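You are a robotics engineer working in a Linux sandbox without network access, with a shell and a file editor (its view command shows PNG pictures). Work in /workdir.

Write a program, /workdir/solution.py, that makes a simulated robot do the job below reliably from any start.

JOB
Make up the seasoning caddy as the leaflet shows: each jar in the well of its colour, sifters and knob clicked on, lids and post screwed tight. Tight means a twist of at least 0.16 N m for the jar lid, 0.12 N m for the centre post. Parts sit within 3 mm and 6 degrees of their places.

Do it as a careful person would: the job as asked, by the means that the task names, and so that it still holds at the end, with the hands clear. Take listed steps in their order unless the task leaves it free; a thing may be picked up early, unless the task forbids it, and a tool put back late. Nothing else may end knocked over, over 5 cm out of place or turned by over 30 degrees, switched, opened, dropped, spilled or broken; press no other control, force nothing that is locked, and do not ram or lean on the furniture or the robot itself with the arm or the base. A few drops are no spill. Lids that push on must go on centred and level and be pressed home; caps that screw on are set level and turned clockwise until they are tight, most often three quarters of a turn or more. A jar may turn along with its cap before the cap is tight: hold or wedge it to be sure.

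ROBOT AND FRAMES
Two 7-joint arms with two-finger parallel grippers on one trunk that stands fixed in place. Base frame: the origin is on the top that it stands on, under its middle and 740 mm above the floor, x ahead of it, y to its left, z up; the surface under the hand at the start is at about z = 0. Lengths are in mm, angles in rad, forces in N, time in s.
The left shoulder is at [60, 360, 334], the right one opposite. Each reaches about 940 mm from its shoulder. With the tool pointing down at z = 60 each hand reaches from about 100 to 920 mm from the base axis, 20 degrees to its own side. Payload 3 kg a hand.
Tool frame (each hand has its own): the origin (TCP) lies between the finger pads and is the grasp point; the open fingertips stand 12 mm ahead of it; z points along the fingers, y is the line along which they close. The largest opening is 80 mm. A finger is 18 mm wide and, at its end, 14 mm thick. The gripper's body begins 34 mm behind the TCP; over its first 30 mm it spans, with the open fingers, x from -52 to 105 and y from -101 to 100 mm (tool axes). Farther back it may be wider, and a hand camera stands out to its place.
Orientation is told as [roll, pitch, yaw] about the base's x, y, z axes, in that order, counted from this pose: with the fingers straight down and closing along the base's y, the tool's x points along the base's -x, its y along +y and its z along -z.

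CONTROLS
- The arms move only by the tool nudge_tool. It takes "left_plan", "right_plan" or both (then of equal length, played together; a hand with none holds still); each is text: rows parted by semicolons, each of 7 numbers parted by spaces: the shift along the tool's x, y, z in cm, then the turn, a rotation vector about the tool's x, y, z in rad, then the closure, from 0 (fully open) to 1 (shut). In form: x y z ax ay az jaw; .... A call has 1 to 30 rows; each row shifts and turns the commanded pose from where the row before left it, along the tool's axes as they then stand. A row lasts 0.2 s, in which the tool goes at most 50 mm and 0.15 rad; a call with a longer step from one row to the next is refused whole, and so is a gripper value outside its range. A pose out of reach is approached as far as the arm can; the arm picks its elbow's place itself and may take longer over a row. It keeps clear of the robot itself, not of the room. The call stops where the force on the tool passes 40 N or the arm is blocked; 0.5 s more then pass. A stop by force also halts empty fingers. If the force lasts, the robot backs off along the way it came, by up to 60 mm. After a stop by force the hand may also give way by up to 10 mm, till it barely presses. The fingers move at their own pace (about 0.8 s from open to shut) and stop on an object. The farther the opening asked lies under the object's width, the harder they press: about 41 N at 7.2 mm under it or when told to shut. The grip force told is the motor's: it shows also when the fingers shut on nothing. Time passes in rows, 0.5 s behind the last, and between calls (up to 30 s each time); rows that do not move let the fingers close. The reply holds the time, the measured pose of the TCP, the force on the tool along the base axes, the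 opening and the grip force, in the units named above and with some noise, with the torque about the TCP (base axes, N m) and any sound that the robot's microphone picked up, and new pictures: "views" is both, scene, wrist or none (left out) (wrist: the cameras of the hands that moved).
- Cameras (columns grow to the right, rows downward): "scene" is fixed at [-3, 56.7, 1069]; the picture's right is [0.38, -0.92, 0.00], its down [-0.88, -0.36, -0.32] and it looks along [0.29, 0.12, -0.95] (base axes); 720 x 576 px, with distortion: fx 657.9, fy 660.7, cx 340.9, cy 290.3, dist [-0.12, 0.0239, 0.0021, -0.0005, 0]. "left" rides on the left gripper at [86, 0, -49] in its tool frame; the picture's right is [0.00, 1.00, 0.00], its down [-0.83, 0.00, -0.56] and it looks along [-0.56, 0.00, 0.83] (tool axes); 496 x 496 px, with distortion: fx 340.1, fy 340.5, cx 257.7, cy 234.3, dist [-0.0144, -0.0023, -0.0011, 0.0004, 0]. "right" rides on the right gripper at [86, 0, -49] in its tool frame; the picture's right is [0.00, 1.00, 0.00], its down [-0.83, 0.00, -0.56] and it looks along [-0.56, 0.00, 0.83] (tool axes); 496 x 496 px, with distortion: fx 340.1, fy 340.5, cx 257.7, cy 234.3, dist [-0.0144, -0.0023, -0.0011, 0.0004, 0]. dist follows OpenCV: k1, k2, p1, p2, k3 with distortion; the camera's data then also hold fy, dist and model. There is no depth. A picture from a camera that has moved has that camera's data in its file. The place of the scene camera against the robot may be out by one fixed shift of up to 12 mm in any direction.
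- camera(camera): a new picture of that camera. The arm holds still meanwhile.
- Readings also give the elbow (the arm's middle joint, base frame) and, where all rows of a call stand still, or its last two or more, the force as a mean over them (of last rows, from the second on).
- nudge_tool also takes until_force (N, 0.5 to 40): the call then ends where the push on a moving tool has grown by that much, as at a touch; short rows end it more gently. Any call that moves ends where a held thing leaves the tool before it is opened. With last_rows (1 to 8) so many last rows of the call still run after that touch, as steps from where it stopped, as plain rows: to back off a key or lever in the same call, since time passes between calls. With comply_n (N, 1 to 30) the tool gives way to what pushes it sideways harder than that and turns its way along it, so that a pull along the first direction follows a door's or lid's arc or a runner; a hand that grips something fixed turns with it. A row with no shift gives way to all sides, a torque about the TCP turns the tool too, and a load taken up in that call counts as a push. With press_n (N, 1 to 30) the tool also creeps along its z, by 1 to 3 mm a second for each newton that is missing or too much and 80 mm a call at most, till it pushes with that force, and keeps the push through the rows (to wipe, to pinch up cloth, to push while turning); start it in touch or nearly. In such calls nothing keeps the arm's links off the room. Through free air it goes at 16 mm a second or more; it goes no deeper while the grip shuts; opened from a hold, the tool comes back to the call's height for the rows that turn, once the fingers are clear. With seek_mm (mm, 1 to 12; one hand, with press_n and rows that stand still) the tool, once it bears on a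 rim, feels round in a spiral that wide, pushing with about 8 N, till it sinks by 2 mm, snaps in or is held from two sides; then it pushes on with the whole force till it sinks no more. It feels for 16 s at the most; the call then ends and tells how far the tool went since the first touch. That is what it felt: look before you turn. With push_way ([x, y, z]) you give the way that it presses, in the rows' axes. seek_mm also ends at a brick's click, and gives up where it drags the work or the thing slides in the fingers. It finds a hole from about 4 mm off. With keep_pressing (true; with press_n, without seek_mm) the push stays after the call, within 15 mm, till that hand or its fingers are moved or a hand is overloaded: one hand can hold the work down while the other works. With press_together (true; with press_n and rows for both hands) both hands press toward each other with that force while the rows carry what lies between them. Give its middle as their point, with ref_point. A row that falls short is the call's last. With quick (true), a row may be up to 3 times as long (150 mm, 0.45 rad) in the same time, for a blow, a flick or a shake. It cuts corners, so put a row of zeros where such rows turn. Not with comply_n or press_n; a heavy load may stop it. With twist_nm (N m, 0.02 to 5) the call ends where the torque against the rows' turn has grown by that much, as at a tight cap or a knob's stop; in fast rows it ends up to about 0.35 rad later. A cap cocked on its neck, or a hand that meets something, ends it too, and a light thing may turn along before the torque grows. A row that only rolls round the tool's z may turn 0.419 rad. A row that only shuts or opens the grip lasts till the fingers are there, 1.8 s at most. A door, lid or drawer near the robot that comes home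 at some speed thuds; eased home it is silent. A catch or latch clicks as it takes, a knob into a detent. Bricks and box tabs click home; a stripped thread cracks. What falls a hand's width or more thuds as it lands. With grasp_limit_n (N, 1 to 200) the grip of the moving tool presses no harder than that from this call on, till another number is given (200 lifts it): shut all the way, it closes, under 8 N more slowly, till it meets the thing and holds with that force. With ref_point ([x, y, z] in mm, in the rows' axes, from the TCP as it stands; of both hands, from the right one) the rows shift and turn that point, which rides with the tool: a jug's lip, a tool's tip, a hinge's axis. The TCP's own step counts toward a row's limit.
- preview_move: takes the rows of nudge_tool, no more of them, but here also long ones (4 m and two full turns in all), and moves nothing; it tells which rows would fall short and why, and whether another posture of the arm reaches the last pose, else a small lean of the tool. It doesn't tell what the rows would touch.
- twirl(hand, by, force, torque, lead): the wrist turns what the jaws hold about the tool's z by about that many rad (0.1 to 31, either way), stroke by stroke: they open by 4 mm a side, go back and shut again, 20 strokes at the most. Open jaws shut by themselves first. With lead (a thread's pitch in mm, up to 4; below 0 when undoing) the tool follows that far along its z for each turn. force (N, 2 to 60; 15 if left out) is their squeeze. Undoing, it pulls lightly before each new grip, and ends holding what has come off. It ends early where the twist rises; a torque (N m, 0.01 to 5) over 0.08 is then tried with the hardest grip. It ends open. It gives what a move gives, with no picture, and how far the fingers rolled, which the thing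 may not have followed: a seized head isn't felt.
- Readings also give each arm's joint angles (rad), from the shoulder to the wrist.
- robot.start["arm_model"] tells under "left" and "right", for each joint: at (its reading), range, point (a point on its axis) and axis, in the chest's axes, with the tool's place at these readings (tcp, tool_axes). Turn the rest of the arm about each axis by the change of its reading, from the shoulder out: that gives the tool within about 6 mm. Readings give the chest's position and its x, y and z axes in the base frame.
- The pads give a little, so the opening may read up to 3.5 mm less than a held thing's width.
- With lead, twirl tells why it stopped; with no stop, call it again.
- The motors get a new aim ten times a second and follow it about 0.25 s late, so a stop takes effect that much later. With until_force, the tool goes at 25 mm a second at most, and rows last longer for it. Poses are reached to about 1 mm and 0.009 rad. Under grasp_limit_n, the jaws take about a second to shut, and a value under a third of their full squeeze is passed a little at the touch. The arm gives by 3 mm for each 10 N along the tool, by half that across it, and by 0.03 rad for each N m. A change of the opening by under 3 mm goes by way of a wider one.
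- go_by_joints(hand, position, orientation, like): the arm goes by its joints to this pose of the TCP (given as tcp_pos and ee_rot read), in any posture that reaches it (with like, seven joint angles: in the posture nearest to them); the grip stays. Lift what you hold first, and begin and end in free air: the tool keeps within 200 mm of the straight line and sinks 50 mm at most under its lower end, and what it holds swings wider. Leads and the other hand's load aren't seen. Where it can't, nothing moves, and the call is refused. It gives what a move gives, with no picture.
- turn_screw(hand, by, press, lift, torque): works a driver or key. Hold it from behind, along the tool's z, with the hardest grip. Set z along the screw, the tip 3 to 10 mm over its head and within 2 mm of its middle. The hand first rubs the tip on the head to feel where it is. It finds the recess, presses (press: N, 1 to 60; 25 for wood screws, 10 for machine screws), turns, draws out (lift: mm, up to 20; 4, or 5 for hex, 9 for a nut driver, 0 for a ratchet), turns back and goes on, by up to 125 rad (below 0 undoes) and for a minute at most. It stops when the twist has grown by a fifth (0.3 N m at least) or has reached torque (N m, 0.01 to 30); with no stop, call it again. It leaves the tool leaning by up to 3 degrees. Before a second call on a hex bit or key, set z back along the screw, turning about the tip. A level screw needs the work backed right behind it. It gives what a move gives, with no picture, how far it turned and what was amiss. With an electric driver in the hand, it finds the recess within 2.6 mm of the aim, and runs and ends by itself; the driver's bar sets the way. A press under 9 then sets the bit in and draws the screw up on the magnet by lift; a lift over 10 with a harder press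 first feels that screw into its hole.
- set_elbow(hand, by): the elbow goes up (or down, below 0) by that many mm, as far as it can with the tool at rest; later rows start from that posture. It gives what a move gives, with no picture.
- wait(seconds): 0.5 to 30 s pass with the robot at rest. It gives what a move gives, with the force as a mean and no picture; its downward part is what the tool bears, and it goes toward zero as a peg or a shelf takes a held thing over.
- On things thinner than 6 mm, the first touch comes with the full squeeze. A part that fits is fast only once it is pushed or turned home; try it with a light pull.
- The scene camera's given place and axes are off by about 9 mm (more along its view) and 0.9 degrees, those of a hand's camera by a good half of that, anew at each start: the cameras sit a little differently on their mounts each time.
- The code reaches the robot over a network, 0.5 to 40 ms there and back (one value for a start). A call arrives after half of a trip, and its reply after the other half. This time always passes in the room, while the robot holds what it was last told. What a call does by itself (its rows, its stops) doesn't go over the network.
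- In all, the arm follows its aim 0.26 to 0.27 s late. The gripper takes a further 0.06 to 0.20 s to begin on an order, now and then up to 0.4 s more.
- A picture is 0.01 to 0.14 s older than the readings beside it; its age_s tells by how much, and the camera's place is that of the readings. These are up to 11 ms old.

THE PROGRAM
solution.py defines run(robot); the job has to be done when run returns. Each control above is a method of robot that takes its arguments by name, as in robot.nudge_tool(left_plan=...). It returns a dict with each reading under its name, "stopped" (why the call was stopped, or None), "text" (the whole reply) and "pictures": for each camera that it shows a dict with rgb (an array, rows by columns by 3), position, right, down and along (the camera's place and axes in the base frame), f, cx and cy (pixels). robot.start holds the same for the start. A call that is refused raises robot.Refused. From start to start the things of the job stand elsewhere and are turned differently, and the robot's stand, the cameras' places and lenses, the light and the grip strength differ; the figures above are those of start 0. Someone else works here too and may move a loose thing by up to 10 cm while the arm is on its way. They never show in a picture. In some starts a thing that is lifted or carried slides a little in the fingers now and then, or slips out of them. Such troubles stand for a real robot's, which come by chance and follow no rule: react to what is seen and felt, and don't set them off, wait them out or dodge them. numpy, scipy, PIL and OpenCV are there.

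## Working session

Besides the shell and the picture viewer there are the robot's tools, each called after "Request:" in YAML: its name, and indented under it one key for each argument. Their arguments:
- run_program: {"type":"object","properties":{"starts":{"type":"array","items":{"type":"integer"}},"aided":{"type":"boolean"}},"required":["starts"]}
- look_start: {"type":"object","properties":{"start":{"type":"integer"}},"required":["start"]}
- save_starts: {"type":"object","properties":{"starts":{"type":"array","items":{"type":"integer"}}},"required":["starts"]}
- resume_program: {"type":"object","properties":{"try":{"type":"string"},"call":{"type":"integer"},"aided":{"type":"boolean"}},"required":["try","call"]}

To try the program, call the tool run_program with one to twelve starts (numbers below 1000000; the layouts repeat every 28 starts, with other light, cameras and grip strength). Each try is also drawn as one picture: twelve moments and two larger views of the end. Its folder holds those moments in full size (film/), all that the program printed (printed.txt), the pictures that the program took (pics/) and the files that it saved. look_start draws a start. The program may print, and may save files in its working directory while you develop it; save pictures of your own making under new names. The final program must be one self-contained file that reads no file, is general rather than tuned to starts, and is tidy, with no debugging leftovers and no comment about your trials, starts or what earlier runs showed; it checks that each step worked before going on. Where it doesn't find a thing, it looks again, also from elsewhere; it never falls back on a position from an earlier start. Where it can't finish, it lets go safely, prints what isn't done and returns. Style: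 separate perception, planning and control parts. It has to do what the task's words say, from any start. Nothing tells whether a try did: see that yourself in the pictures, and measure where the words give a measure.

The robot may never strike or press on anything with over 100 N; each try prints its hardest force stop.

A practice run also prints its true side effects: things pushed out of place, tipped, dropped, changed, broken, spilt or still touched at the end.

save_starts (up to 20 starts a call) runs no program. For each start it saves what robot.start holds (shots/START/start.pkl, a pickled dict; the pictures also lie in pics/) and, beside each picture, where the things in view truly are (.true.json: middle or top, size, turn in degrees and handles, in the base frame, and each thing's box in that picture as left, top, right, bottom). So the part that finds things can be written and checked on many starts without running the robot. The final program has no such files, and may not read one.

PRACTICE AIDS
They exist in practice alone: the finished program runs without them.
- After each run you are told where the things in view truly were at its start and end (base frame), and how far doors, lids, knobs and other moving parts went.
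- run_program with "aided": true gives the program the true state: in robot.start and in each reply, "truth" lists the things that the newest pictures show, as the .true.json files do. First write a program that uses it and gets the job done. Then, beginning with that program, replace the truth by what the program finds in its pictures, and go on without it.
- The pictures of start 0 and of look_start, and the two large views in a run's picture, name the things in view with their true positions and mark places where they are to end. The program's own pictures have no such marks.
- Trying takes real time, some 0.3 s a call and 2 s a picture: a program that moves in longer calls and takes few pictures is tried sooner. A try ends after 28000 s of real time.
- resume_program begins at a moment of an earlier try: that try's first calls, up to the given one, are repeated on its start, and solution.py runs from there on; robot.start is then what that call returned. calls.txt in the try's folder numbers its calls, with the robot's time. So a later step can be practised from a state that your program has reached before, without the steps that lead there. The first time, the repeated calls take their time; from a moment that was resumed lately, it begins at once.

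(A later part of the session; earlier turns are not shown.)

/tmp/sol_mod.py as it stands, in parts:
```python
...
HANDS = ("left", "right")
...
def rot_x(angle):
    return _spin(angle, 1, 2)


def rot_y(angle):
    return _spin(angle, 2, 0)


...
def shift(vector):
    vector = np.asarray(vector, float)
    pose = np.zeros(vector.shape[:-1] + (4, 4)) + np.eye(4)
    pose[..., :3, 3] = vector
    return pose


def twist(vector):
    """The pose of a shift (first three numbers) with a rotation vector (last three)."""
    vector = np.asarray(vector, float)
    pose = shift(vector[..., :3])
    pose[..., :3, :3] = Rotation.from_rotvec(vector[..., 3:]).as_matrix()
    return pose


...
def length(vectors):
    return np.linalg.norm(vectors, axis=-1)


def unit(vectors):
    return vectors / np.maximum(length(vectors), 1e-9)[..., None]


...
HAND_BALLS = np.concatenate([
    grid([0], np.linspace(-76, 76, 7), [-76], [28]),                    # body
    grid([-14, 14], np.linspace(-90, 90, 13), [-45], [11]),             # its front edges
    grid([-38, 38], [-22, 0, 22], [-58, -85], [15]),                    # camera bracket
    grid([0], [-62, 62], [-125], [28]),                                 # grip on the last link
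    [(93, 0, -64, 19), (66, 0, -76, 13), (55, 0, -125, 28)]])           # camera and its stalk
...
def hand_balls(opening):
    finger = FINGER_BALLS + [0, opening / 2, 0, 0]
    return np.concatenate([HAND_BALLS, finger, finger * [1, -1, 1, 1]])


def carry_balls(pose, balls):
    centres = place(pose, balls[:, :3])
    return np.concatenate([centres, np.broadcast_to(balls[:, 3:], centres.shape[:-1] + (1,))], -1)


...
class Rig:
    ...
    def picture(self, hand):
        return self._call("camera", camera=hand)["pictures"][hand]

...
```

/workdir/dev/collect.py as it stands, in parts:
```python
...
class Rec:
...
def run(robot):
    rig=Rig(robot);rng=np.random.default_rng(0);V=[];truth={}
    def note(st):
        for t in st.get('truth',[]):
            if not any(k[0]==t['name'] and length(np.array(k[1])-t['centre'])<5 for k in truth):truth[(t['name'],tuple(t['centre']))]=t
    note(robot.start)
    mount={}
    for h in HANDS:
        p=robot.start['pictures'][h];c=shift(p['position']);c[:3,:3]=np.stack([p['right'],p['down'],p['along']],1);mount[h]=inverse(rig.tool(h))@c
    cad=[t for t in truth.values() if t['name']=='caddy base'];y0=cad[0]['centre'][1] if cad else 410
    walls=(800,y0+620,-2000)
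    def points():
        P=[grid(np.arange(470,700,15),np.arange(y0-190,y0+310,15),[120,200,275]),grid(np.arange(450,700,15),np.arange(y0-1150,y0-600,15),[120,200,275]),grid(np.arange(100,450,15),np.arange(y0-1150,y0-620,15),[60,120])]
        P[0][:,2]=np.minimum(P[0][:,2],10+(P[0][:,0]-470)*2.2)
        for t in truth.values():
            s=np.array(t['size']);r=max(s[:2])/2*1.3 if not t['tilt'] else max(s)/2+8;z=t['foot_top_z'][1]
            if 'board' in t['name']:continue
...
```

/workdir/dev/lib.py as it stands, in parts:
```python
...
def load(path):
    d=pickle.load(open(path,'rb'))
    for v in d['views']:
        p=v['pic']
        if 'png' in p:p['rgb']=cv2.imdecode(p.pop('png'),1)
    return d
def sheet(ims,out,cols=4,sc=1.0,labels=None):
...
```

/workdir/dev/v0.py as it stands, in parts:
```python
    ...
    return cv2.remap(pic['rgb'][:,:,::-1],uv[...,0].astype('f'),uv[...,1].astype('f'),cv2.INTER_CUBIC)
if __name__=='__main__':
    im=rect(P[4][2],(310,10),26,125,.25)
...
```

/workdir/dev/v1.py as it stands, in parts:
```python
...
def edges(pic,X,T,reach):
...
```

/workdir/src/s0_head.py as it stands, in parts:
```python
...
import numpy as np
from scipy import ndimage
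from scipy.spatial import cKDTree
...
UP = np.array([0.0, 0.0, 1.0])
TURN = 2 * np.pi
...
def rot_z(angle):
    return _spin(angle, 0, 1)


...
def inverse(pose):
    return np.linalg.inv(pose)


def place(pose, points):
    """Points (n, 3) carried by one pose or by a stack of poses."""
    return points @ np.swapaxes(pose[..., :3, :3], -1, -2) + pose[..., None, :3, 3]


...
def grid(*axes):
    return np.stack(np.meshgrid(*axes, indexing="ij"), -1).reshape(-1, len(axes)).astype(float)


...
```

View /workdir/dev/m.jpg

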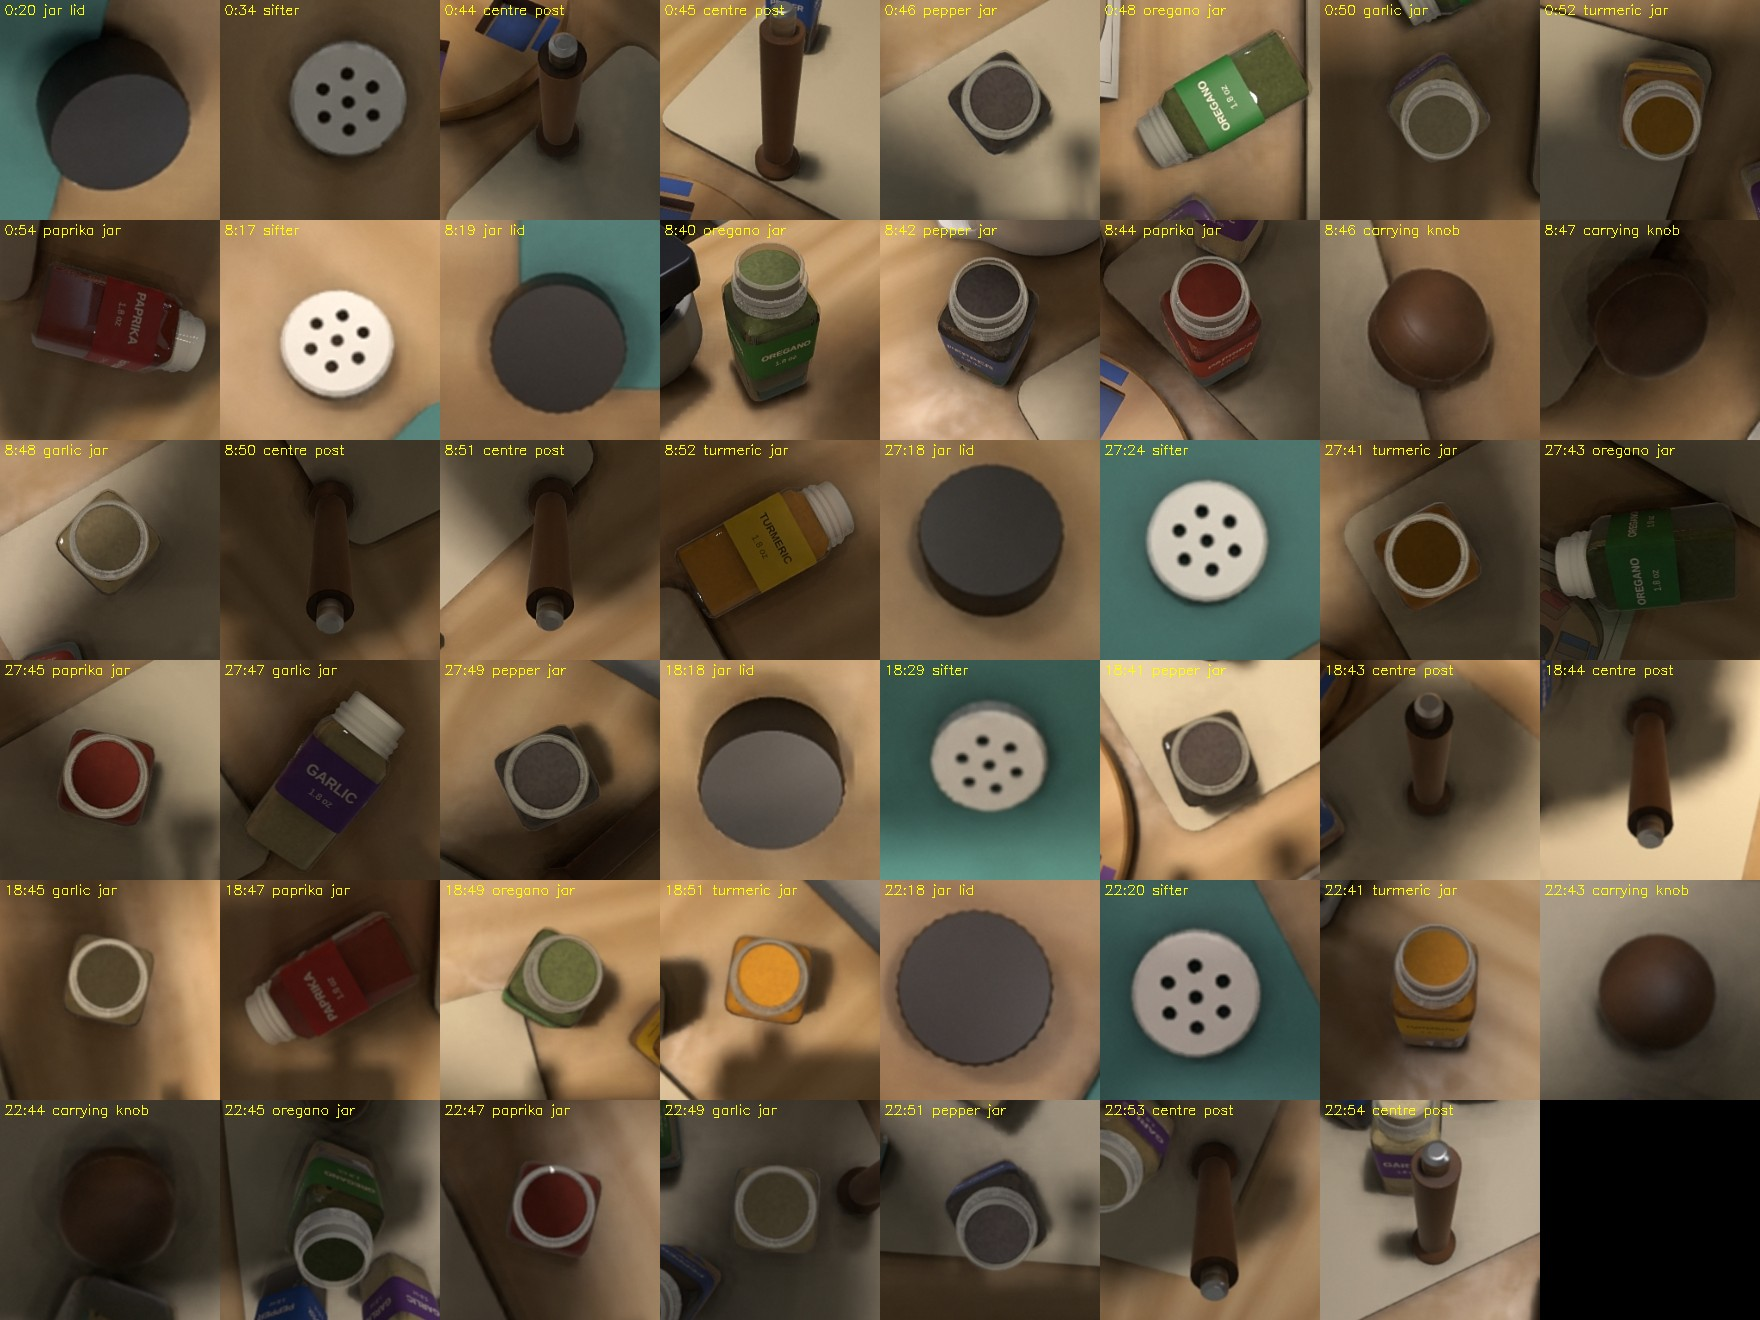

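```bash
cd /workdir; cat > dev/c1.py <<'E'
from dev.lib import *
from scipy.optimize import least_squares
def campose(p):
    c=shift(p['position']);c[:3,:3]=Rotation.from_matrix(np.stack([p['right'],p['down'],p['along']],1)).as_matrix();return c
sift=cv2.SIFT_create(500,contrastThreshold=0.02)
def feats(p):
    g=cv2.cvtColor(p['rgb'],cv2.COLOR_RGB2GRAY).astype(np.float32)
    g=np.uint8(np.clip(75*np.log((g+6)/8),0,255))
    m=np.full(g.shape,255,np.uint8);m[320:,:150]=0;m[320:,380:]=0
    k,d=sift.detectAndCompute(g,m)
    K=np.array([[p['f'],0,p['cx']],[0,p['fy'],p['cy']],[0,0,1]])
    uv=np.array([x.pt for x in k])-0.25
    r=cv2.undistortPoints(uv[:,None],K,np.array(p['dist']))[:,0]
    return unit(np.c_[r,np.ones(len(r))]),d,np.array([x.size for x in k])
def calib(V,off=0):
    F=[feats(v['pic']) for v in V];P=np.array([campose(v['pic']) for v in V]);H=np.array([HANDS.index(v['hand']) for v in V])
    M=[];bf=cv2.BFMatcher()
    for i in range(len(V)):
        for j in range(i):
            if not 30<length(P[i,:3,3]-P[j,:3,3])<600:continue
            for a,b in bf.knnMatch(F[i][1],F[j][1],k=2):
                if a.distance<0.75*b.distance:M.append([i,j,*F[i][0][a.queryIdx],*F[j][0][a.trainIdx],F[i][2][a.queryIdx]+F[j][2][a.trainIdx]])
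    M=np.array(M);I=M[:,0].astype(int);J=M[:,1].astype(int)
    def miss(x,full=False):
        C=P@twist(x.reshape(2,6)*[1,1,1,.002,.002,.002])[H]
        a=np.einsum('nij,nj->ni',C[I,:3,:3],M[:,2:5]);b=np.einsum('nij,nj->ni',C[J,:3,:3],M[:,5:8]);d=C[J,:3,3]-C[I,:3,3]
        n=np.cross(a,b);nn=(n*n).sum(1)+1e-9
        s=(np.cross(d,b)*n).sum(1)/nn;t=(np.cross(d,a)*n).sum(1)/nn
        e=340*(d*n).sum(1)/np.sqrt(nn)/np.hypot(s,t)
        if full:return e,s,t,C[I,2,3]+s*a[:,2]
        return e
    e,s,t,z=miss(np.zeros(12),True)
    k=(abs(e)<15)&(s>80)&(t>80)&(s<900)&(t<900)&(z>-40)&(z<300)
    M=M[k];I=I[k];J=J[k];w=1/np.sqrt(1+(M[:,8]/12)**2)
    x=np.zeros(12)
    for sc in(4,1.5,0.5,0.3):
        r=least_squares(lambda x:np.r_[miss(x)*w,x*0.03],x,loss='cauchy',f_scale=sc);x=r.x
    cov=np.sqrt(np.diag(np.linalg.inv(r.jac.T@r.jac)))*0.3
    e=miss(x)
    return x,cov,[(int(((H[I]==h)&(abs(e)<1)).sum())) for h in(0,1)],np.median(abs(e))
if __name__=='__main__':
  for f in sorted(glob.glob('runs/01[12]_*/data.pkl'))[:7]:
    d=load(f);V=d['views'];t=time.time()
    print(f)
    x,c,n,m=calib([v for v in V if v['tag'] in('start','side','survey')]);print(' sur',x,n,round(m,2),round(time.time()-t,1));print('  sd',c)
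    x,c,n,m=calib([v for v in V if v['tag'] in('start','side','survey','caddy')]);print(' +ca',x,n,round(m,2))
    x,c,n,m=calib([v for v in V if v['tag'] not in('start','side','survey','caddy')]);print(' clo',x,n,round(m,2))
E
python3 -m dev.c1
```

```text
runs/011_start0/data.pkl
 sur [-5.84  2.67 -2.11 -1.28  1.38  0.06 -0.62 -3.92  6.13 -1.85  0.35  3.09] [266, 117] 0.25 1.6
  sd [0.23 0.28 0.25 0.38 0.33 0.32 0.64 0.39 0.34 0.53 0.64 0.35]
 +ca [-5.82  2.87 -2.98 -1.53  1.58  0.41 -1.09 -3.11  6.86 -0.81  1.05  2.67] [397, 161] 0.55
 clo [-5.92  4.62 -4.58  1.44  2.14  0.58 -1.01 -5.02  5.97 -4.79  1.45  3.16] [268, 15] 2.87
runs/011_start10/data.pkl
 sur [  2.42   3.09   0.79  -0.89   4.72   2.11   2.66   0.8  -11.92   1.32   2.33  -2.48] [237, 117] 0.23 1.2
  sd [0.31 0.35 0.56 0.36 0.34 0.21 1.02 1.03 0.41 1.14 0.8  0.37]
 +ca [  2.47   2.99   1.3   -0.88   4.62   2.05   0.61  -2.57 -11.67  -2.04   3.75  -2.73] [392, 286] 0.52
 clo [  2.86   2.03   1.    -2.25   3.36   1.06  -0.3    0.45 -12.81   2.65   4.44  -2.64] [310, 22] 1.89
runs/011_start6/data.pkl
 sur [ 5.37 -1.74  2.04 -4.    1.24 -3.24  2.56  5.36 -6.54  1.95 -4.18 -2.81] [10, 249] 0.31 1.4
  sd [0.45 0.87 0.75 0.85 0.75 0.43 0.31 0.35 0.23 0.48 0.41 0.28]
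 +ca [ 4.89  0.08  1.24 -2.4   1.69 -3.45  2.78  5.83 -6.88  2.46 -4.64 -2.71] [86, 317] 0.5
 clo [ 4.57  0.36  0.54 -1.51  1.57 -2.85  2.89  6.87 -6.16  5.3  -5.42 -2.23] [336, 167] 1.56
runs/011_start7/data.pkl
 sur [-0.33  2.99  1.96  2.21 -1.46 -5.99  0.16  2.71 -5.87 -1.67 -2.48 -0.21] [127, 142] 0.59 1.3
  sd [0.7  0.83 0.54 0.81 0.69 0.36 0.68 0.63 0.21 0.76 0.77 0.41]
 +ca [-0.45  4.42  1.51  2.93 -1.3  -6.51  2.65  2.08 -5.24 -0.12 -1.03  0.28] [247, 381] 0.65
 clo [-0.49  2.77  0.21  0.83 -1.06 -6.26 -1.38  0.39 -5.92 -4.8  11.58 20.68] [141, 3] 2.48
runs/012_start11/data.pkl
 sur [-2.35 -0.81 -9.86 -2.41  4.   -4.58 -4.46  7.91  4.12 -0.5   2.44  1.36] [34, 100] 0.69 1.2
  sd [1.86 1.56 1.2  1.49 2.05 0.5  0.9  0.59 0.57 0.64 0.99 0.32]
 +ca [-1.9  -1.36 -7.97 -2.38  3.69 -4.73 -4.43  7.65  4.33 -0.79  2.34  1.57] [102, 159] 0.8
 clo [-3.52  0.27 -9.83 -0.84  7.17 -4.3  -4.64  7.53  3.34 -0.67  2.71  2.11] [99, 179] 2.58
runs/012_start13/data.pkl
 sur [ 1.84 -3.69 -4.02 -4.49  0.13  4.56 -1.54 -1.44 -1.13 -3.93  0.44  3.88] [61, 163] 0.27 1.0
  sd [0.88 0.6  0.72 0.57 0.91 0.4  0.29 0.36 0.41 0.44 0.37 0.35]
 +ca [ 1.52 -3.32 -3.97 -4.06  0.58  4.48 -1.16 -1.14 -1.4  -3.62  0.    3.66] [62, 220] 0.43
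 clo [-0.49 -0.43 -5.   -0.44  4.52  5.   -1.44 -0.01 -2.1  -2.32 -1.01  4.15] [42, 155] 3.48
runs/012_start18/data.pkl
 sur [-1.15  3.92 -5.87 -0.54  3.96  2.24 -1.69 -3.33  4.36  0.26  2.34 -2.82] [147, 41] 0.45 1.2
  sd [0.46 0.48 0.6  0.53 0.52 0.28 1.2  1.21 0.76 1.17 1.29 0.63]
 +ca [-1.37  3.45 -5.86 -1.05  4.23  2.26 -2.98 -2.61  4.42  0.92  3.77 -2.43] [217, 111] 0.65
 clo [ 0.48  3.53 -5.51 -1.3   1.39  2.51  3.6  -0.46  3.6   2.56 -7.28 -0.16] [181, 4] 1.86
```

```bash
cd /workdir; cat > src/s1_shapes.py <<'E'


# ======================================================================================================
# The parts
# ======================================================================================================

COLOURS = ("red", "yellow", "green", "purple", "blue")      # anticlockwise round the caddy
WELL_CIRCLE, WELL_HALF, WELL_FLOOR, CADDY_TOP = 72.0, 22.8, 10.0, 28.0


def rounded_square(points, half, corner):
    """Signed distance of points from a square with rounded corners; a circle if `corner` equals `half`."""
    beyond = abs(points[..., :2]) - np.asarray(half - corner)[..., None]
    return length(np.maximum(beyond, 0)) + np.minimum(beyond.max(-1), 0) - corner


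class Shape:
    """A solid of stacked rings, sampled into coloured patches and into edges.

    A ring is (z, half width, corner radius or None if round, sharp, material up to the next ring); they
    run from the middle of the foot outwards, up, and in to the middle of the top.
    """

    SIDES = 40

    def __init__(self, rings):
        sizes, sharp, materials = [], [], []
        for ring, after in zip(rings, rings[1:] + rings[-1:]):
            first, last = (np.array([z, half, corner or half]) for z, half, corner, *_ in (ring, after))
            steps = int(length((last - first)[:2]) / 7) + 1
            sizes += list(np.linspace(first, last, steps + 1)[:-1])
            sharp += [ring[3]] + [False] * (steps - 1)
            materials += [ring[4]] * steps
        z, half, corner = np.array(sizes).T[..., None]
        outer = np.flatnonzero(half > 1e-6)
        self.profile = [values[outer, 0] for values in (z + 1e-4 * np.arange(len(z))[:, None], half, corner)]
        self.height, self.half_width = z.max(), half.max()
        self.square = bool((corner < half).any())

        angle = np.arange(self.SIDES) * TURN / self.SIDES
        outward, radius = np.c_[np.cos(angle), np.sin(angle)], half + 0 * angle
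        for _ in range(8):
            radius = radius - rounded_square(radius[..., None] * outward, half, corner)
        mesh = np.dstack([radius[..., None] * outward, z + 0 * angle])
        beside = np.roll(mesh, -1, 1)
        faces = np.cross(beside[1:] - mesh[:-1], mesh[1:] - beside[:-1]) / 2
        normals = unit(faces)
        chosen = grid(range(len(faces)), range(self.SIDES)).sum(1) % 2 == 0
        self.points = ((mesh + beside)[:-1] + (mesh + beside)[1:]).reshape(-1, 3)[chosen] / 4
        self.areas = 2 * faces.reshape(-1, 3)[chosen]
        self.materials = np.repeat(materials[:-1], self.SIDES)[chosen]
        self.cloud = mesh[outer].reshape(-1, 3)

        along_rings = [mesh[1:-1], beside[1:-1], normals[:-1], normals[1:]]
        across_rings = [mesh[:-1], mesh[1:], normals, np.roll(normals, 1, 1)]
        self.edges = np.concatenate([np.stack(e, 2).reshape(-1, 4, 3) for e in (along_rings, across_rings)])
        self.sharp = np.r_[np.repeat(sharp[1:-1], self.SIDES), np.zeros(normals[..., 0].size, bool)]

    def mark(self, corners, step=6.0):
        """Adds the outline of something level that is seen from above."""
        for first, second in zip(corners, np.roll(corners, -1, 0)):
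            ends = np.linspace(first, second, int(length(second - first) / step) + 2)
            self.edges = np.concatenate([self.edges, [[a, b, UP, UP] for a, b in zip(ends, ends[1:])]])
            self.sharp = np.r_[self.sharp, np.ones(len(ends) - 1, bool)]

    def paint(self, points, area, material):
        """Adds level patches of another material."""
        self.points = np.concatenate([self.points, points])
        self.areas = np.concatenate([self.areas, np.tile(UP * area / len(points), (len(points), 1))])
        self.materials = np.r_[self.materials, [material] * len(points)]

    def contains(self, points, skin):
        """Whether points lie deeper than `skin` inside."""
        z = points[..., 2]
        half, corner = (np.interp(z + skin, self.profile[0], sizes) for sizes in self.profile[1:])
        return (rounded_square(points, half, corner) < -skin) & (z > skin) & (z < self.height - skin)

    def balls(self):
        """Balls along the axis that roughly fill the solid."""
        z = np.linspace(0, self.height, int(self.height / 12) + 3)[1:-1]
        return np.c_[0 * z, 0 * z, z, np.interp(z, *self.profile[:2]) * (1.25 if self.square else 1.05)]


def circle(centre, radius, sides=8):
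    angle = np.arange(sides) * TURN / sides
    return np.asarray(centre) + radius * np.c_[np.cos(angle), np.sin(angle), 0 * angle]


def jar_shape(colour):
    spice, label = colour + " spice", colour + " label"
    return Shape([(0, 0, None, False, spice), (0, 20.5, 5, False, spice), (1.5, 22, 6, False, spice),
                  (34, 22, 6, True, label), (66, 22, 6, True, spice), (75, 22, 6, False, spice),
                  (80, 18.5, None, False, "glass"), (91, 18.5, None, False, "glass"),
                  (92, 17.5, None, False, "glass"), (96, 17.5, None, True, "glass"),
                  (96, 15, None, False, spice), (96, 0, None, False, spice)])


def sifter_shape():
    shape = Shape([(0, 0, None, False, "white"), (0, 19.5, None, False, "white"), (8, 19.5, None, False, "white"),
                   (9, 18.5, None, False, "white"), (9, 0, None, False, "white")])
    return shape


def lid_shape():
    return Shape([(0, 0, None, False, "black"), (0, 23.3, None, False, "black"), (21, 23.3, None, True, "black"),
                  (21, 0, None, False, "black")])


def post_shape():
    return Shape([(0, 0, None, False, "brown"), (0, 17, None, False, "brown"), (6, 17, None, False, "brown"),
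                  (8, 11, None, False, "brown"), (125, 11, None, True, "brown"), (125, 5, None, False, "steel"),
                  (137, 5, None, False, "steel"), (137, 0, None, False, "steel")])


def knob_shape():
    return Shape([(0, 0, None, False, "brown"), (0, 11, None, True, "brown"), (6, 11, None, False, "brown"),
                  (11, 16.5, None, False, "brown"), (15, 18.7, None, False, "brown"),
                  (19, 19, None, False, "brown"), (23, 17, None, False, "brown"), (26.5, 12.5, None, False, "brown"),
                  (28.5, 6, None, False, "brown"), (29, 0, None, False, "brown")])


def well_pose(colour):
    """Where a jar stands in the caddy's frame."""
    return rot_z(COLOURS.index(colour) * TURN / 5) @ shift([WELL_CIRCLE, 0, WELL_FLOOR])


def caddy_shape():
    shape = Shape([(0, 0, None, False, "wood"), (0, 112.7, None, False, "wood"),
                   (CADDY_TOP, 112.7, None, False, "wood"), (CADDY_TOP, 0, None, False, "wood")])
    shape.points, shape.areas, shape.materials = shape.points[:0], shape.areas[:0], shape.materials[:0]
    shape.sharp, shape.edges = shape.sharp[:0], shape.edges[:0]
    square, top = np.array([[1, 1, 0], [-1, 1, 0], [-1, -1, 0], [1, -1, 0]]), CADDY_TOP - WELL_FLOOR
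    for colour in COLOURS:
        well = well_pose(colour)
        shape.mark(place(well, square * WELL_HALF + [0, 0, top]))
        shape.mark(place(well, square * [5, 17, 0] + [31, 0, top]))
        shape.paint(place(well, grid([-14, -5, 5, 14], [-14, -5, 5, 14], [3])), 1400, colour + " well")
        shape.paint(place(well, grid([29, 33], [-12, 0, 12], [top])), 340, colour + " well")
    return shape


SHAPES = {"caddy": caddy_shape(), "sifter": sifter_shape(), "lid": lid_shape(), "post": post_shape(),
          "knob": knob_shape(), **{colour + " jar": jar_shape(colour) for colour in COLOURS}}


@dataclass(eq=False)
class Part:
    name: str
    pose: np.ndarray
    views: list = field(default_factory=list)       # pictures that show it where it is now

    @property
    def shape(self):
        return SHAPES[self.name]

    @property
    def kind(self):
        return self.name.split()[-1]

    @property
    def middle(self):
        return place(self.pose, UP[None] * self.shape.height / 2)[0]

    def cloud(self):
        return place(self.pose, self.shape.cloud)
E
cat > src/s2a_view.py <<'E'


# ======================================================================================================
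# Perception: pictures
# ======================================================================================================

def given_pose(picture):
    pose = shift(picture["position"])
    axes = np.stack([picture[axis] for axis in ("right", "down", "along")], 1)
    pose[:3, :3] = Rotation.from_matrix(axes).as_matrix()
    return pose


@dataclass(eq=False)
class Camera:
    """What is learnt about one hand's camera."""
    mount: np.ndarray                                               # its given pose in the tool frame
    error: np.ndarray = field(default_factory=lambda: np.zeros(6))  # how it really sits, as a twist
    cast: np.ndarray = None                                         # the table's hue as it shows it


class View:
    """One picture of a hand's camera, freed of distortion."""

    def __init__(self, picture, camera):
        self.camera, self.given = camera, given_pose(picture)
        self.focal = np.array([picture["f"], picture.get("fy", picture["f"])])
        self.centre = np.array([picture["cx"], picture["cy"]])
        matrix = np.diag([*self.focal, 1])
        matrix[:2, 2] = self.centre
        self.size = np.array(picture["rgb"].shape[1::-1])
        maps = cv2.initUndistortRectifyMap(matrix, np.array(picture.get("dist", np.zeros(5)), float), None, matrix,
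                                           self.size.tolist(), cv2.CV_32FC1)
        self.rgb = cv2.remap(np.ascontiguousarray(picture["rgb"], np.uint8), *maps, cv2.INTER_CUBIC,
                             borderMode=cv2.BORDER_REPLICATE)
        self.robot_depth = np.full(self.size[::-1] // 2 + 1, np.inf, np.float32)

    @property
    def pose(self):
        return self.given @ twist(self.camera.error)

    def pixels(self, seen):
        """Pixels of points in the camera's frame, and whether they are in the picture."""
        pixels = seen[..., :2] / np.maximum(seen[..., 2:], 1) * self.focal + self.centre
        inside = ((pixels > 3) & (pixels < self.size - 4)).all(-1) & (seen[..., 2] > 20)
        return np.where(inside[..., None], pixels, 0), inside

    def depth_with(self, balls):
        """A half-size picture of how far off the robot and these balls are."""
        centres = place(inverse(self.pose), balls[:, :3])
        depth = np.full_like(self.robot_depth, np.inf)
        for index in np.argsort(-centres[:, 2]):
            (x, y, z), radius = centres[index], balls[index, 3]
            if z > radius + 5 and max(abs(x), abs(y)) < z + 2 * radius:
                centre = (np.array([x, y]) / z * self.focal + self.centre) / 2
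                size = self.focal[0] / 2 * radius / np.sqrt(z * z - radius * radius)
                stretch = length(centres[index]) / np.sqrt(z * z - radius * radius)
                cv2.ellipse(depth, (centre, (2 * size * stretch, 2 * size), np.degrees(np.arctan2(y, x))), z, -1)
        return np.minimum(depth, self.robot_depth)

    def shows(self, seen, depth):
        """Pixels of points in the camera's frame, and whether nothing in the depth picture hides them."""
        pixels, inside = self.pixels(seen)
        column, row = np.moveaxis((pixels / 2 + 0.5).astype(int), -1, 0)
        return pixels, inside & (seen[..., 2] < depth[row, column])

    def rays(self, pixels):
        return unit(np.c_[(pixels - self.centre) / self.focal, np.ones(len(pixels))])


# ======================================================================================================
# Perception: exact poses from edges, and how the cameras sit
# ======================================================================================================

CAMERA_SPREAD = np.array([5, 5, 5, 0.008, 0.008, 0.008])


def visible_edges(shape, pose, view, depth):
    """The outline and the creases of a shape as a view shows them: ends in the camera's frame."""
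    to_camera = inverse(view.pose) @ pose
    eye = inverse(to_camera)[:3, 3]
    middles = shape.edges[:, :2].mean(1)
    rays = unit(eye - middles)
    facing = np.einsum("nki,ni->nk", shape.edges[:, 2:], rays)
    index = np.flatnonzero((facing.prod(1) < 0) | shape.sharp & (facing.max(1) > 0.15))
    towards_eye = middles[index, None] + rays[index, None] * np.geomspace(2, 140, 16)[:, None]
    index = index[~shape.contains(towards_eye, 0.3).any(1)]
    index = index[view.shows(place(to_camera, middles[index]), depth)[1]]
    return place(to_camera, shape.edges[index, 0]), place(to_camera, shape.edges[index, 1])


def edge_misses(view, first, second, reach):
    """Looks across each edge for the nearest clear step in colour.

    Returns the edges' middles, how each one's pixel offset grows with a shift of it, the offsets, weights.
    """
    middles = (first + second) / 2
    pixels = view.pixels(middles)[0]
    along = (second[:, :2] / second[:, 2:] - first[:, :2] / first[:, 2:]) * view.focal
    weights = np.minimum(length(along) / 5, 1)
    along = unit(along)
    across = along[:, ::-1] * [1, -1]
    offsets = np.arange(-reach - 1.5, reach + 1.6, 0.5)
    spots = pixels[:, None] + offsets[:, None] * across[:, None]
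    profile = sum(cv2.remap(view.rgb, (spots + side * along[:, None]).astype(np.float32), None, cv2.INTER_LINEAR,
                            borderMode=cv2.BORDER_REPLICATE).astype(np.float32) for side in (-1.2, 0, 1.2)) / 3
    profile = ndimage.gaussian_filter1d(profile, 1.0, axis=1)
    steps = (profile[:, 2:] - profile[:, :-2]) / (profile.mean((1, 2), keepdims=True) + 12)
    strength = length(steps) + 1.5 * length(steps - steps.mean(2, keepdims=True))
    before, here, after = strength[:, :-2], strength[:, 1:-1], strength[:, 2:]
    offsets = offsets[2:-2]
    merit = np.sqrt(here) * ((here >= before) & (here >= after)) * np.exp(-(offsets / (reach + 0.5)) ** 2)
    best = np.arange(len(merit)), merit.argmax(1)
    before, here, after = before[best], here[best], after[best]
    misses = offsets[best[1]] + 0.25 * (after - before) / np.maximum(2 * here - before - after, 1e-6)
    clarity = np.clip((here - 0.03) / 0.12, 0, 1) * (merit[best] > 0)
    slope = across * view.focal / middles[:, 2:]
    slope = np.c_[slope, -(slope * middles[:, :2]).sum(1) / middles[:, 2]]
    return middles, slope, np.where(clarity > 0, misses, reach), weights, clarity


def fit_edges(sightings, spreads, cameras=(), reaches=(5, 4, 3, 2, 2)):
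    """Moves parts, and the given cameras on their mounts, until the parts' edges lie on those in the pictures.

    `sightings` maps each part to pairs of a view and its depth picture.  `spreads` maps each part to a
    6 x 6 matrix whose columns are the shifts and turns (base axes, about its middle) that it may well make.
    Returns for each part the share of its edges that was found.
    """
    parts, cameras = list(sightings), list(cameras)
    moved = np.r_[np.zeros(6 * len(parts)), *[camera.error / CAMERA_SPREAD for camera in cameras]]
    for reach in reaches:
        normal, pull, support = np.eye(len(moved)), -moved, {}
        for index, part in enumerate(parts):
            found = total = 1e-6
            for view, depth in sightings[part]:
                first, second = visible_edges(part.shape, part.pose, view, depth)
                if not len(first):
                    continue
                middles, slope, misses, weights, clarity = edge_misses(view, first, second, reach)
                found += weights @ ((abs(misses) < 1.2) & (clarity > 0))
                total += weights.sum()
                pose, rows = view.pose, np.zeros((len(misses), len(moved)))
                outer = slope @ pose[:3, :3].T
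                lever = place(pose, middles) - part.middle
                rows[:, 6 * index:6 * index + 6] = np.c_[outer, np.cross(lever, outer)] @ spreads[part]
                if view.camera in cameras:
                    start = 6 * (len(parts) + cameras.index(view.camera))
                    rows[:, start:start + 6] = -np.c_[slope, np.cross(middles, slope)] * CAMERA_SPREAD
                weights = weights * clarity / (1 + (misses / (0.3 * reach)) ** 2)
                normal += rows.T @ (rows * weights[:, None])
                pull += rows.T @ (weights * misses)
            support[part] = found / total
        step = np.linalg.solve(normal, pull)
        moved += step
        for part, change in zip(parts, step.reshape(-1, 6)):
            part.pose = shift(part.middle) @ twist(spreads[part] @ change) @ shift(-part.middle) @ part.pose
        for camera, change in zip(cameras, step.reshape(-1, 6)[len(parts):]):
            camera.error = camera.error + change * CAMERA_SPREAD
    return support


def matched_rays(views):
    """Rows of two views' indices and the rays along which both see the same speck of texture."""
    sift, matcher, features, rows = cv2.SIFT_create(500, contrastThreshold=0.02), cv2.BFMatcher(), [], []
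    for view in views:
        grey = cv2.cvtColor(view.rgb, cv2.COLOR_RGB2GRAY)
        clear = cv2.resize(np.uint8(view.robot_depth > 200), grey.shape[::-1])
        keys, descriptors = sift.detectAndCompute(np.uint8(np.clip(75 * np.log(grey / 8 + 0.75), 0, 255)), clear)
        features.append((view.rays(np.array([key.pt for key in keys]).reshape(-1, 2) - 0.25), descriptors))
    for i, j in zip(*np.triu_indices(len(views), 1)):
        apart = length(views[i].given[:3, 3] - views[j].given[:3, 3])
        if 30 < apart < 600 and min(len(features[i][0]), len(features[j][0])) > 1:
            for best, second in matcher.knnMatch(features[i][1], features[j][1], k=2):
                if best.distance < 0.75 * second.distance:
                    rows.append([i, j, *features[i][0][best.queryIdx], *features[j][0][best.trainIdx]])
    return np.array(rows).reshape(-1, 8)


def align_cameras(views, cameras):
    """A first measure of how the cameras sit: rays to the same speck must meet."""
    rows = matched_rays(views)
    given = np.array([view.given for view in views])
    owner = [cameras.index(view.camera) for view in views]

    def meet(errors):
        poses = given @ twist(errors.reshape(-1, 6) * CAMERA_SPREAD)[owner]
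        first, second = poses[rows[:, 0].astype(int)], poses[rows[:, 1].astype(int)]
        one = np.einsum("nij,nj->ni", first[:, :3, :3], rows[:, 2:5])
        other = np.einsum("nij,nj->ni", second[:, :3, :3], rows[:, 5:])
        base, normal = second[:, :3, 3] - first[:, :3, 3], np.cross(one, other)
        ranges = np.array([(np.cross(base, ray) * normal).sum(1) for ray in (other, one)])
        ranges /= (normal ** 2).sum(1) + 1e-9
        return views[0].focal[0] * (base * unit(normal)).sum(1) / np.maximum(np.hypot(*ranges), 1), ranges

    errors = np.zeros(6 * len(cameras))
    misses, ranges = meet(errors)
    rows = rows[(abs(misses) < 15) & ((ranges > 80) & (ranges < 900)).all(0)]
    for scale in (4, 1.5, 0.5, 0.3):
        errors = least_squares(lambda x: np.r_[meet(x)[0], 0.3 * x], errors, loss="cauchy", f_scale=scale).x
    for camera, error in zip(cameras, errors.reshape(-1, 6)):
        camera.error = error * CAMERA_SPREAD
E
sed -i 's/^from scipy import ndimage/from scipy import ndimage\nfrom scipy.optimize import least_squares/' src/s0_head.py
cat > dev/p0.py <<'E'
from dev.lib import *
NAME={'paprika jar':'red jar','turmeric jar':'yellow jar','oregano jar':'green jar','garlic jar':'purple jar','pepper jar':'blue jar','sifter':'sifter','jar lid':'lid','centre post':'post','carrying knob':'knob','caddy base':'caddy'}
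FILES={int(f.split('start')[1].split('/')[0]):f for f in glob.glob('/workdir/runs/01[12]_*/data.pkl')}
def setup(s):
    d=load(FILES[s]);cams={};V=[]
    for v in d['views']:
        h=v['hand']
        if h not in cams:cams[h]=Camera(inverse(v['tool'])@given_pose(v['pic']))
        w=View(v['pic'],cams[h]);w.tag=v['tag'];w.hand=h;w.tool=v['tool']
        w.robot_depth=w.depth_with(carry_balls(v['tool'],hand_balls(80)[len(HAND_BALLS):]+[0,0,0,2]))
        V.append(w)
    return d,cams,V
def truth_parts(d):
    P=[]
    for t in d['truth']:
        if t['name'] not in NAME:continue
        n=NAME[t['name']]
        if n not in('sifter','lid') and any(p.name==n for p in P):continue
        if sum(p.name==n for p in P)>=5:continue
        H=40 if n=='caddy' else SHAPES[n].height
        p=Part(n,shift(np.array(t['centre'])-[0,0,H/2])@rot_z(np.radians(t['yaw']-(90 if n=='caddy' else 0))));p.t=t;P.append(p)
    return P
def draw(view,parts,sc=1,crop=None,dots=True):
    im=cv2.resize(np.uint8(255*(view.rgb/255)**0.7),None,fx=sc,fy=sc,interpolation=cv2.INTER_CUBIC)
    for p in parts:
        a,b=visible_edges(p.shape,p.pose,view,view.robot_depth)
        for u in view.pixels((a+b)/2)[0]:cv2.circle(im,tuple(np.round(((u+.5)*sc-.5)*8).astype(int)),8 if sc>2 else 4,(0,255,255),-1,cv2.LINE_AA,3)
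    if crop:
        c=(view.pixels(place(inverse(view.pose),parts[0].middle[None]))[0][0]*sc).astype(int);im=np.pad(im,((crop,crop),(crop,crop),(0,0)))[c[1]:c[1]+2*crop,c[0]:c[0]+2*crop]
    return im
FLAT=np.diag([3,3,.3,0,0,.1]);FREE=np.diag([5,5,5,.2,.2,.2])
def near(p,V,far=330):
    return [v for v in V if v.tag not in('start',) and length(v.pose[:3,3]-p.middle)<far and v.shows(place(inverse(v.pose),p.middle[None]),v.robot_depth)[1][0]]
def calibrated(s):
    d,cams,V=setup(s);align_cameras([v for v in V if v.tag in('start','side','survey')],list(cams.values()))
    P=truth_parts(d);use=[p for p in P if not p.t['tilt'] and p.kind in('caddy','sifter','lid')]
    e0=[c.error.copy() for c in cams.values()]
    sup=fit_edges({p:[(v,v.robot_depth) for v in near(p,V,600)] for p in use},{p:FLAT for p in use},cams.values(),(5,4,3,2,2,2))
    return d,cams,V,P,sup,e0
if __name__=='__main__':
  for s in(0,8,22):
    t=time.time();d,cams,V,P,sup,e0=calibrated(s)
    for c,e in zip(cams.values(),e0):print(e*[1,1,1,500,500,500],c.error*[1,1,1,500,500,500])
    for p in sup:print(p.name,p.middle-p.t['centre'],round(sup[p],2),end='; ')
    print(time.time()-t)
E
python3 -m dev.p0
```

```text
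[-5.83  2.9  -2.17 -0.77  1.28 -0.06] [-5.95  3.99 -4.79 -0.34  1.65 -0.18]
[-0.16 -1.41  6.9   1.44  1.47 -0.1 ] [-1.14 -2.21  6.21 -0.49  1.34  2.27]
caddy [ 0.1  -0.01 -6.23] 0.96; sifter [ 0.79 -0.27 -0.56] 0.83; lid [ 0.46 -0.06 -1.07] 0.72; sifter [ 0.36 -0.33 -0.5 ] 0.86; lid [ 0.46 -0.35 -0.61] 0.68; sifter [-0.21 -0.42 -0.51] 0.84; lid [ 0.79 -0.38 -0.77] 0.68; sifter [ 0.31 -0.1  -0.67] 0.84; lid [ 0.7   0.22 -0.45] 0.74; sifter [ 0.51 -0.15 -0.7 ] 0.85; 4.571917533874512
[ 0.89  2.36 -0.7   1.26 -2.81 -0.54] [-0.36  2.86 -1.54  1.04 -2.07 -0.01]
[-3.45 -4.08 -9.22  2.04 -1.03 -2.18] [ -3.29  -2.67 -11.     2.63  -0.72  -2.09]
caddy [ 0.19 -0.77 -6.43] 0.93; sifter [ 0.09 -0.9  -0.83] 0.85; lid [ 0.04 -0.82 -0.68] 0.65; sifter [ 0.18 -1.11 -0.98] 0.82; lid [ 0.08 -1.04 -0.82] 0.69; sifter [-0.02 -0.56 -0.25] 0.62; lid [ 0.02 -0.99 -1.04] 0.7; sifter [-0.02 -1.31 -0.79] 0.77; lid [ 0.1  -0.84 -0.56] 0.68; sifter [ 0.38 -1.29 -0.69] 0.8; lid [ 0.04 -0.53 -0.12] 0.71; 4.097239255905151
[-2.31  0.31  0.19  2.66 -2.65 -3.92] [-2.2  -0.3   1.76  2.44 -2.41 -3.08]
[ 6.65 -1.57 13.01  2.35 -1.04 -2.69] [ 2.92 -1.56 14.35  2.61  1.95 -2.28]
caddy [ 0.23 -0.59 -5.96] 0.98; sifter [-0.07 -0.51 -0.49] 0.89; lid [-0.07  0.19 -0.25] 0.59; sifter [ 0.33 -0.98 -0.79] 0.85; lid [ 0.16 -0.29 -0.58] 0.65; sifter [-0.08 -0.47 -0.4 ] 0.89; lid [ 0.1  -0.7  -1.03] 0.76; sifter [ 0.02 -0.58 -0.53] 0.8; lid [-0.14 -1.   -0.69] 0.66; sifter [-0.07 -0.75 -0.65] 0.83; lid [-0.02 -0.41 -1.19] 0.72; 3.478250026702881
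```

```bash
cd /workdir; cat > dev/p1.py <<'E'
from dev.p0 import *
ims=[]
def lying(p,vs):
    best=None
    for yaw in np.radians(p.t['yaw'])+np.arange(4)*np.pi/2:
        q=Part(p.name,shift(p.t['centre'])@rot_z(yaw)@rot_y(np.pi/2)@shift([0,0,-p.shape.height/2]))
        s=fit_edges({q:[(v,v.robot_depth) for v in vs]},{q:np.diag([3,3,1,.03,.03,.05])})[q]
        if best is None or s>best[0]:best=(s,q)
    p.pose=best[1].pose
def fitall(s):
    d,cams,V,P,sup,e0=calibrated(s)
    for p in P:
        vs=near(p,V);p.views=vs;p.sup=0
        if not vs:continue
        if p.t['tilt']>60:
            if p.t['tilt']>120:p.pose=shift(p.t['centre'])@rot_x(np.pi)@shift([0,0,-p.shape.height/2])
            else:lying(p,vs)
        p.sup=fit_edges({p:[(v,v.robot_depth) for v in vs]},{p:FREE if 0<p.t['tilt']<60 else np.diag([3,3,.3,0,0,.1])},(),(6,5,4,3,2,2))[p]
    return d,cams,V,P
if __name__=='__main__':
  for s,names,sc,cr in((8,['yellow jar','green jar'],3,260),(22,['post'],3,260),(22,['knob','lid','sifter'],5,260)):
    d,cams,V,P=fitall(s)
    for n in names:
        p=[p for p in P if p.name==n][0];print(n,p.middle-p.t['centre'],p.sup)
        vs=[v for v in p.views if v.tag.endswith(str(p.t['centre']))]
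        for v in vs[:2]:ims.append(cv2.resize(draw(v,[p],sc,cr+(70 if sc==3 else 0)),(480,480),interpolation=cv2.INTER_AREA))
  sheet(ims,'dev/m.jpg',4)
E
python3 -m dev.p1
```

```text
yellow jar [-0.36 -0.6  -2.27] 0.6667207610410907
green jar [-0.66 -0.56 -0.96] 0.6699012661643101
post [ 0.21  0.03 -0.59] 0.8364329433120093
knob [ 0.2  -0.92 -0.63] 0.7599523723340131
lid [ 0.05  0.15 -0.66] 0.5192423551103611
sifter [-0.07 -0.46 -0.7 ] 0.9178268277575522
```

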